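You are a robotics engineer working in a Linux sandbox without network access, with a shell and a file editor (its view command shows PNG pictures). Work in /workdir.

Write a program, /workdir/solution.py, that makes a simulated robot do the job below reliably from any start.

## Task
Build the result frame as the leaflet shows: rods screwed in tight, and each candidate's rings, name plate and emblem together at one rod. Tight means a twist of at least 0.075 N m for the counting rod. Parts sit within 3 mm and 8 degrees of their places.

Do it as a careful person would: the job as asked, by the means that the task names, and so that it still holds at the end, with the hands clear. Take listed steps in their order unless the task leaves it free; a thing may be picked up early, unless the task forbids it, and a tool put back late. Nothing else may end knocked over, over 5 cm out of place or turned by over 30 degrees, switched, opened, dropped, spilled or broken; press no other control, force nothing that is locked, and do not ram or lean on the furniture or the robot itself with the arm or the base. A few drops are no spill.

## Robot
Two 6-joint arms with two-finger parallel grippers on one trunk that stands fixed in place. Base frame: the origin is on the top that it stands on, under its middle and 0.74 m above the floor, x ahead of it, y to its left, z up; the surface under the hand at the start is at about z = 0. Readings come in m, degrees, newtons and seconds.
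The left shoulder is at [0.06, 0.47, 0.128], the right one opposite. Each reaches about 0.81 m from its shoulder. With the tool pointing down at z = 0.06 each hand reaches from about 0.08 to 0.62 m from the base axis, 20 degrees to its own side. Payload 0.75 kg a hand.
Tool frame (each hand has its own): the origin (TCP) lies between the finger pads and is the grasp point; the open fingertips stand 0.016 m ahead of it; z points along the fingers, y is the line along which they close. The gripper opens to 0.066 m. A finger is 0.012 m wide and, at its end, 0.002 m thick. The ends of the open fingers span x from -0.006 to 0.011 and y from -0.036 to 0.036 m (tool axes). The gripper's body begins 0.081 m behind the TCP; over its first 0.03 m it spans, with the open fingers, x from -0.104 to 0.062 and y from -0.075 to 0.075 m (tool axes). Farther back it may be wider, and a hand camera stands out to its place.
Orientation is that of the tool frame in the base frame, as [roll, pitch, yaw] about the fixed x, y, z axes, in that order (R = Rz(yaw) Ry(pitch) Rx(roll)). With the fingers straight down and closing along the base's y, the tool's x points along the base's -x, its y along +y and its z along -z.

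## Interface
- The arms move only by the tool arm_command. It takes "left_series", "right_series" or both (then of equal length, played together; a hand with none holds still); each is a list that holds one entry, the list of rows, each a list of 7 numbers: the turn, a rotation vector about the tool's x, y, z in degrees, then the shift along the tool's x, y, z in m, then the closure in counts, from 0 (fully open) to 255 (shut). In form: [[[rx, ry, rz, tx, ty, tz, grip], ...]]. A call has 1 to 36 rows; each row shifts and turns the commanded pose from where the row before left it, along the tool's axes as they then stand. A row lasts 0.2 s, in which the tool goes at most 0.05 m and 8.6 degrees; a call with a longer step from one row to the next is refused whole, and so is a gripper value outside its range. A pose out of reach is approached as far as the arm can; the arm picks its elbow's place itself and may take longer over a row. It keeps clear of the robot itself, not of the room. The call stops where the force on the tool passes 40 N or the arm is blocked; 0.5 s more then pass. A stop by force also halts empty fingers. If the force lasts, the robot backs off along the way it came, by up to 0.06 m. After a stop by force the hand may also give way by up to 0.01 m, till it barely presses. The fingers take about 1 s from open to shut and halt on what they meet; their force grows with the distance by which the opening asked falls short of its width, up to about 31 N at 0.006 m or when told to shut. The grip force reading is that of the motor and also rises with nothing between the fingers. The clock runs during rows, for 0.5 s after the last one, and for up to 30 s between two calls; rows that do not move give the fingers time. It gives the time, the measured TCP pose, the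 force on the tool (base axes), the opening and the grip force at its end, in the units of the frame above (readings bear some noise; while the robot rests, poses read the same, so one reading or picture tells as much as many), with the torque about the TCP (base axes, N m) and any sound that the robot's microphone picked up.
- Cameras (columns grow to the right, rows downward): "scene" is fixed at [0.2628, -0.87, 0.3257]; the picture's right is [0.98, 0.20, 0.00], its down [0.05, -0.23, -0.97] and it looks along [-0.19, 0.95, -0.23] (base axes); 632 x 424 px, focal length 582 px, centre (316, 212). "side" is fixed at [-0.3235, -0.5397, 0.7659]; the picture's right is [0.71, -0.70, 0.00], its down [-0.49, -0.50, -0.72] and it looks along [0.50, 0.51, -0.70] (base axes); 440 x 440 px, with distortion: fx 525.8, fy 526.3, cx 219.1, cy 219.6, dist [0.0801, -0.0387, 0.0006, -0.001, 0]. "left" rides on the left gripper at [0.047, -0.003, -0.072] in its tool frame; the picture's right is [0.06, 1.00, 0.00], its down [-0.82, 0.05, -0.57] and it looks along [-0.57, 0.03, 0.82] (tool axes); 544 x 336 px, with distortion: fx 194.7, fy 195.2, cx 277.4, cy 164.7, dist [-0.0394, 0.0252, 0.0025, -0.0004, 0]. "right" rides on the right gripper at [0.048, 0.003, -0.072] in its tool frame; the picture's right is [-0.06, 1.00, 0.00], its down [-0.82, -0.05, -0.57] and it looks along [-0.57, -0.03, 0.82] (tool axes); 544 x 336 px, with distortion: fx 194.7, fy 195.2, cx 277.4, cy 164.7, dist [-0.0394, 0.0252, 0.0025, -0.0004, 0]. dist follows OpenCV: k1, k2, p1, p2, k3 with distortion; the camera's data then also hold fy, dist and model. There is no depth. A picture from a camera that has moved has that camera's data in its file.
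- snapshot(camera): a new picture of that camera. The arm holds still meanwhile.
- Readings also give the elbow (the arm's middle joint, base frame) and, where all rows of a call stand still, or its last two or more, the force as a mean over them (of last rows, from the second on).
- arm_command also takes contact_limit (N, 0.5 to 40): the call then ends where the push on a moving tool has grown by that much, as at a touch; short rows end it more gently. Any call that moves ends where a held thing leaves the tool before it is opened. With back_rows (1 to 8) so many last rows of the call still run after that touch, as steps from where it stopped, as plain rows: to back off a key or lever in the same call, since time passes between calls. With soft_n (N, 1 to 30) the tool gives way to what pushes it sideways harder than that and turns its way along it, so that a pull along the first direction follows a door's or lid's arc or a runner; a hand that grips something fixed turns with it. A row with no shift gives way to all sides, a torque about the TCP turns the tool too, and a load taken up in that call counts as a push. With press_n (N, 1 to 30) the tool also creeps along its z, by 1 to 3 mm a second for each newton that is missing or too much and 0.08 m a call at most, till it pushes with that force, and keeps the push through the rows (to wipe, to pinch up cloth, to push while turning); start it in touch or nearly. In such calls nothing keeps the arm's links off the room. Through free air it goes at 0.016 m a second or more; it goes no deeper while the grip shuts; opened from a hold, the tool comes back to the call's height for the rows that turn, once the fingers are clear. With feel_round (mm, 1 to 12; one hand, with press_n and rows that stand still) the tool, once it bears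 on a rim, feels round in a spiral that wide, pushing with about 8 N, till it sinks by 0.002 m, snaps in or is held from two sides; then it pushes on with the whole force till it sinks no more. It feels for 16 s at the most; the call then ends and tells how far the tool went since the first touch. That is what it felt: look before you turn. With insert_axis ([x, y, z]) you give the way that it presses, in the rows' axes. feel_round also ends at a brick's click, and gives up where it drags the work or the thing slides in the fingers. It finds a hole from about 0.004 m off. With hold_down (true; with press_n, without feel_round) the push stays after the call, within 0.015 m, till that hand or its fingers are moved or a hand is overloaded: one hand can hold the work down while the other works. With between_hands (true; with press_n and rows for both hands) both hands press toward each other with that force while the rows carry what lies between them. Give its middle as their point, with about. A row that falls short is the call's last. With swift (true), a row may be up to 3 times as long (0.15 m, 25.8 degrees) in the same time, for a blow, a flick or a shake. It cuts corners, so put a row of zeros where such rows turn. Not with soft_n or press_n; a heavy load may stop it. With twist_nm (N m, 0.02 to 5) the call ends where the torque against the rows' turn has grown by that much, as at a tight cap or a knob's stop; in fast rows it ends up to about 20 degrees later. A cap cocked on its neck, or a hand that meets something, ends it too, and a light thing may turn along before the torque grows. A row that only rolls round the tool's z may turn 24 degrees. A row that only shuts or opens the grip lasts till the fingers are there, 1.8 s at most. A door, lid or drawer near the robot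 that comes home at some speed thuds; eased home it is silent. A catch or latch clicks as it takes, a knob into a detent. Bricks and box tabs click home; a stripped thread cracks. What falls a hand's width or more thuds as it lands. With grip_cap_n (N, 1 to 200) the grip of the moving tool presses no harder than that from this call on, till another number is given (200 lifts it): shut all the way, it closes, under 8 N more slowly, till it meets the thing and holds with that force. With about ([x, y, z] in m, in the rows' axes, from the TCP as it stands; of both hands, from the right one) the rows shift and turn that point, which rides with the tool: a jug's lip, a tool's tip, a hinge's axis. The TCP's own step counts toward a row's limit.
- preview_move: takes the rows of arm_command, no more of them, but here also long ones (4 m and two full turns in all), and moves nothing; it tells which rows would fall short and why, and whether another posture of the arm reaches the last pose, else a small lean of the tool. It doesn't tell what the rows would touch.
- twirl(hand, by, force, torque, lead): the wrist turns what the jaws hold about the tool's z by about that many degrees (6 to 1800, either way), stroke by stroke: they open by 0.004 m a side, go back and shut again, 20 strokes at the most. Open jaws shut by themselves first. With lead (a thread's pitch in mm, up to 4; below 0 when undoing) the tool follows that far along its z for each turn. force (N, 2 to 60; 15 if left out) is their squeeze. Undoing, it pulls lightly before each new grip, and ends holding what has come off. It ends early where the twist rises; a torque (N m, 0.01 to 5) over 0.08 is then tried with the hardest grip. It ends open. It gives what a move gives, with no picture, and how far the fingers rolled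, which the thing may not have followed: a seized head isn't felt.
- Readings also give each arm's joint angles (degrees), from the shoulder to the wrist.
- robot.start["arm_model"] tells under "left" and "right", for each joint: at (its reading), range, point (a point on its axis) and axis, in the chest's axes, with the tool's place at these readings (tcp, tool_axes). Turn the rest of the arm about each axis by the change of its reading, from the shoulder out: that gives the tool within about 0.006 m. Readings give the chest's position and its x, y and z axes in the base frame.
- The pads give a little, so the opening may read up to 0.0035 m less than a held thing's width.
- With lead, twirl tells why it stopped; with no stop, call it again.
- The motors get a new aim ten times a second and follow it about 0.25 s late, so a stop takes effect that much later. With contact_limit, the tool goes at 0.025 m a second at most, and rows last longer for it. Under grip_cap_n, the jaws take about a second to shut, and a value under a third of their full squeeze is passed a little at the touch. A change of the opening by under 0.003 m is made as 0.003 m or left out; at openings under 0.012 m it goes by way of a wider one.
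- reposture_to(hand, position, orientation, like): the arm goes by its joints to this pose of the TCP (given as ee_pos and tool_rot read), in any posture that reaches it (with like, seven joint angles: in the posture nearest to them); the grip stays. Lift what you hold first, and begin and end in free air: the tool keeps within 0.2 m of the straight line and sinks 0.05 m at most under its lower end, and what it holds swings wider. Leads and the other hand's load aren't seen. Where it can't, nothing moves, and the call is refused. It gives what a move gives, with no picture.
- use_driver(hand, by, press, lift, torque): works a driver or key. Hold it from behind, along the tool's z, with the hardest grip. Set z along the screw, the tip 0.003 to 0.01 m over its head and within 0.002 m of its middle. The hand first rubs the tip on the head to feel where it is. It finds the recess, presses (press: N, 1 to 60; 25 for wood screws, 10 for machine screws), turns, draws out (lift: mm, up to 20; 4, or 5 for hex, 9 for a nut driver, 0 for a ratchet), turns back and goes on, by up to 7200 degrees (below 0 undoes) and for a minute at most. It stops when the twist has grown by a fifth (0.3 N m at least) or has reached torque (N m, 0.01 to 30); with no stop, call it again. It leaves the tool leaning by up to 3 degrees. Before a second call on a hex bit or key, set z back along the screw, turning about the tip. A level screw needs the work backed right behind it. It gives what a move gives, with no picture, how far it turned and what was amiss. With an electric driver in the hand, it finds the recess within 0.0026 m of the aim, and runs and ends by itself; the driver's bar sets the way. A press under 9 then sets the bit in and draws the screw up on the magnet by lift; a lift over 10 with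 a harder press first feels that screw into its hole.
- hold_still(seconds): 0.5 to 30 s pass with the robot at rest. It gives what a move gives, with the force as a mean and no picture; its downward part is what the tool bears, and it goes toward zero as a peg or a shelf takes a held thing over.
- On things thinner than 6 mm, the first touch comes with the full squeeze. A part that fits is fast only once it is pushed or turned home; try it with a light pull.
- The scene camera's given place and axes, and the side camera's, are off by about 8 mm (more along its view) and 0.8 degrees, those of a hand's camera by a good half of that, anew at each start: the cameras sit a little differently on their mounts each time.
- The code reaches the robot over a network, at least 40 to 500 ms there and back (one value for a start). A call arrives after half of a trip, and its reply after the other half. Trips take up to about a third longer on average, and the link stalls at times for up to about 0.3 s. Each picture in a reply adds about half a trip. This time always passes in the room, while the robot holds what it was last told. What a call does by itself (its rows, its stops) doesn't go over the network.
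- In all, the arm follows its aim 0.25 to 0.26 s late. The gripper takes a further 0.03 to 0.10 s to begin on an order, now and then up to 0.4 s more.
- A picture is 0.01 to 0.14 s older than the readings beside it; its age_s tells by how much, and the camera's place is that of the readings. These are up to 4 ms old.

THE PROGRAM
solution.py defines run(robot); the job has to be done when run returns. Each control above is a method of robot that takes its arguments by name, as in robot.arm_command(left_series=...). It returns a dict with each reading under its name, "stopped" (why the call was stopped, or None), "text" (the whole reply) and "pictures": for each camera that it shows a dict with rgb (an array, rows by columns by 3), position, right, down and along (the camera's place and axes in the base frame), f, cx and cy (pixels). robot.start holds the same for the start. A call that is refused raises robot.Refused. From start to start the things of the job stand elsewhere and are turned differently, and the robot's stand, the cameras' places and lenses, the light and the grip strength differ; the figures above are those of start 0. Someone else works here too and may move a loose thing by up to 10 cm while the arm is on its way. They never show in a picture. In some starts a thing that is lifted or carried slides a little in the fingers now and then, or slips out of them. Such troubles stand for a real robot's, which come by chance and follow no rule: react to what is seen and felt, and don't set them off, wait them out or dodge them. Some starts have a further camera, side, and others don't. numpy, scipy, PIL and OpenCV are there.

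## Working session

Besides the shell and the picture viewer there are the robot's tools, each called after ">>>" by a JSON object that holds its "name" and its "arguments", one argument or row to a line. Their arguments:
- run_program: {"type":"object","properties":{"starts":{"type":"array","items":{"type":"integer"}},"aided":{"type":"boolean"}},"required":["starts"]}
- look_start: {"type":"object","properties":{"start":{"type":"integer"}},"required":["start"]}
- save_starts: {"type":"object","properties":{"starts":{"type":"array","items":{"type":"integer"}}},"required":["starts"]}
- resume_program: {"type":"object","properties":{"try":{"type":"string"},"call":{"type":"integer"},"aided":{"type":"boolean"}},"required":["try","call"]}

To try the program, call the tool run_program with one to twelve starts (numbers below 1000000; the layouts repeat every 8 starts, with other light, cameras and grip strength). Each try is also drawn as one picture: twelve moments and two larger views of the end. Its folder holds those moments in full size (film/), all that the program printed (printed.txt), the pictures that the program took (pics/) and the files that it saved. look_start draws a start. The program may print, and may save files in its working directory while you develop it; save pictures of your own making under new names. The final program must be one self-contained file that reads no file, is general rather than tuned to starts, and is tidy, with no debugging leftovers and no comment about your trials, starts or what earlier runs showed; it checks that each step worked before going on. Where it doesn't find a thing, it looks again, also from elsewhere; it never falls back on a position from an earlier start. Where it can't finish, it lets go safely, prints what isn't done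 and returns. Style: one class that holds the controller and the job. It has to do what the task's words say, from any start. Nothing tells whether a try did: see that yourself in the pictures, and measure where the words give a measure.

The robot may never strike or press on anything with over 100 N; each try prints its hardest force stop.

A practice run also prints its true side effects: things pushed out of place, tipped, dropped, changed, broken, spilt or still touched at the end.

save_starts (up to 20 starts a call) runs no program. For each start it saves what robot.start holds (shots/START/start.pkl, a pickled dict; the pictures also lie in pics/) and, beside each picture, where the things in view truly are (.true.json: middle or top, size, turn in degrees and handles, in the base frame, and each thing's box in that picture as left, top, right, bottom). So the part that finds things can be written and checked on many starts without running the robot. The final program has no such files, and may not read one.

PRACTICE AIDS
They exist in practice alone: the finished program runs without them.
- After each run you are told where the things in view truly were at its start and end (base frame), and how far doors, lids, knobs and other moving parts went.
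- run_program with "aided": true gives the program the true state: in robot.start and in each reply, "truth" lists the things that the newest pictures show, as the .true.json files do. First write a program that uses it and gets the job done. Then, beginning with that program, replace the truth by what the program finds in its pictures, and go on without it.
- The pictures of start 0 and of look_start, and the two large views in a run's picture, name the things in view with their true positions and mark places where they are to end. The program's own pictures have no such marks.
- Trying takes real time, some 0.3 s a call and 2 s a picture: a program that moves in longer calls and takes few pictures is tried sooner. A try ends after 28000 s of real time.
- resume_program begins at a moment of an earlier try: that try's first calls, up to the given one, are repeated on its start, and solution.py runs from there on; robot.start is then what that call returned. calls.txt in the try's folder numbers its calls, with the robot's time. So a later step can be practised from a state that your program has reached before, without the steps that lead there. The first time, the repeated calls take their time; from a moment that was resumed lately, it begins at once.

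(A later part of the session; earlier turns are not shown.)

View /tmp/ends_c.png

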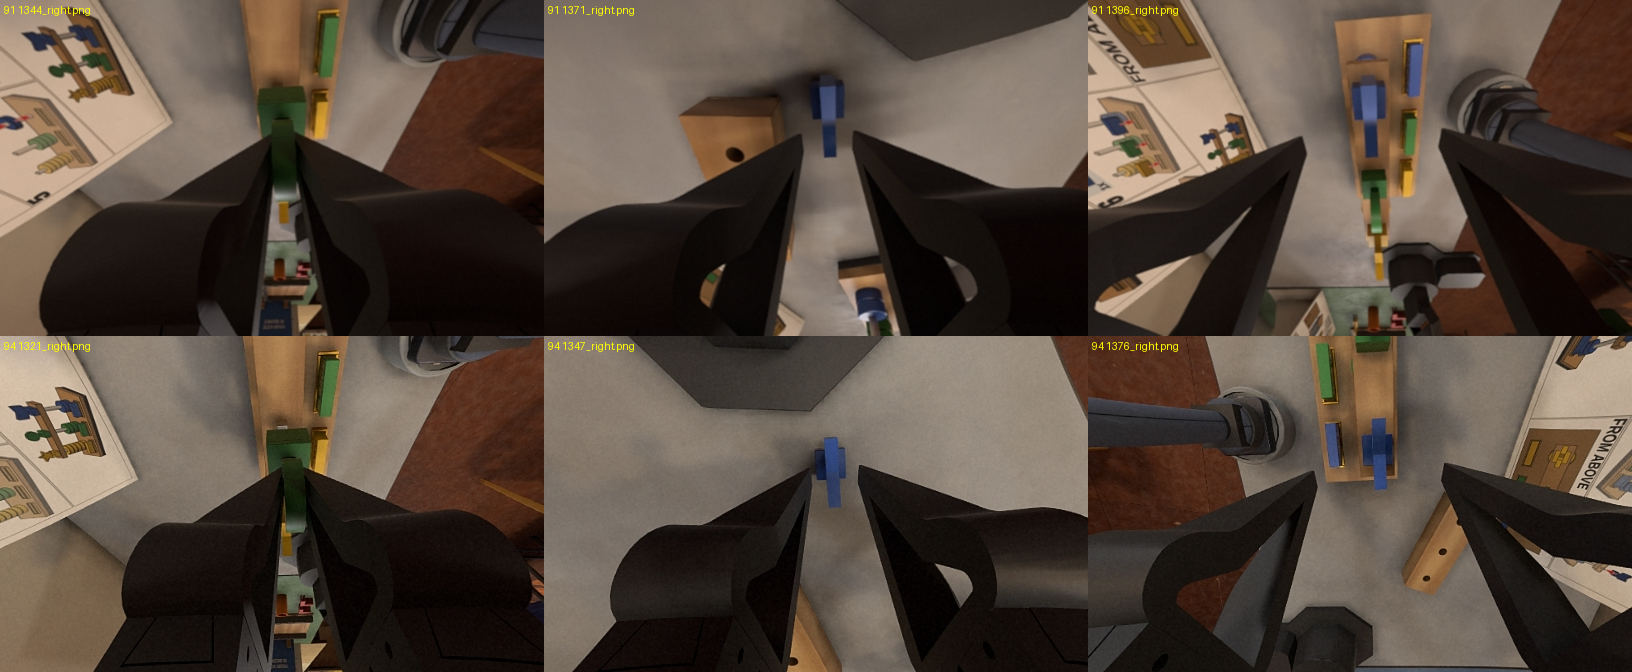

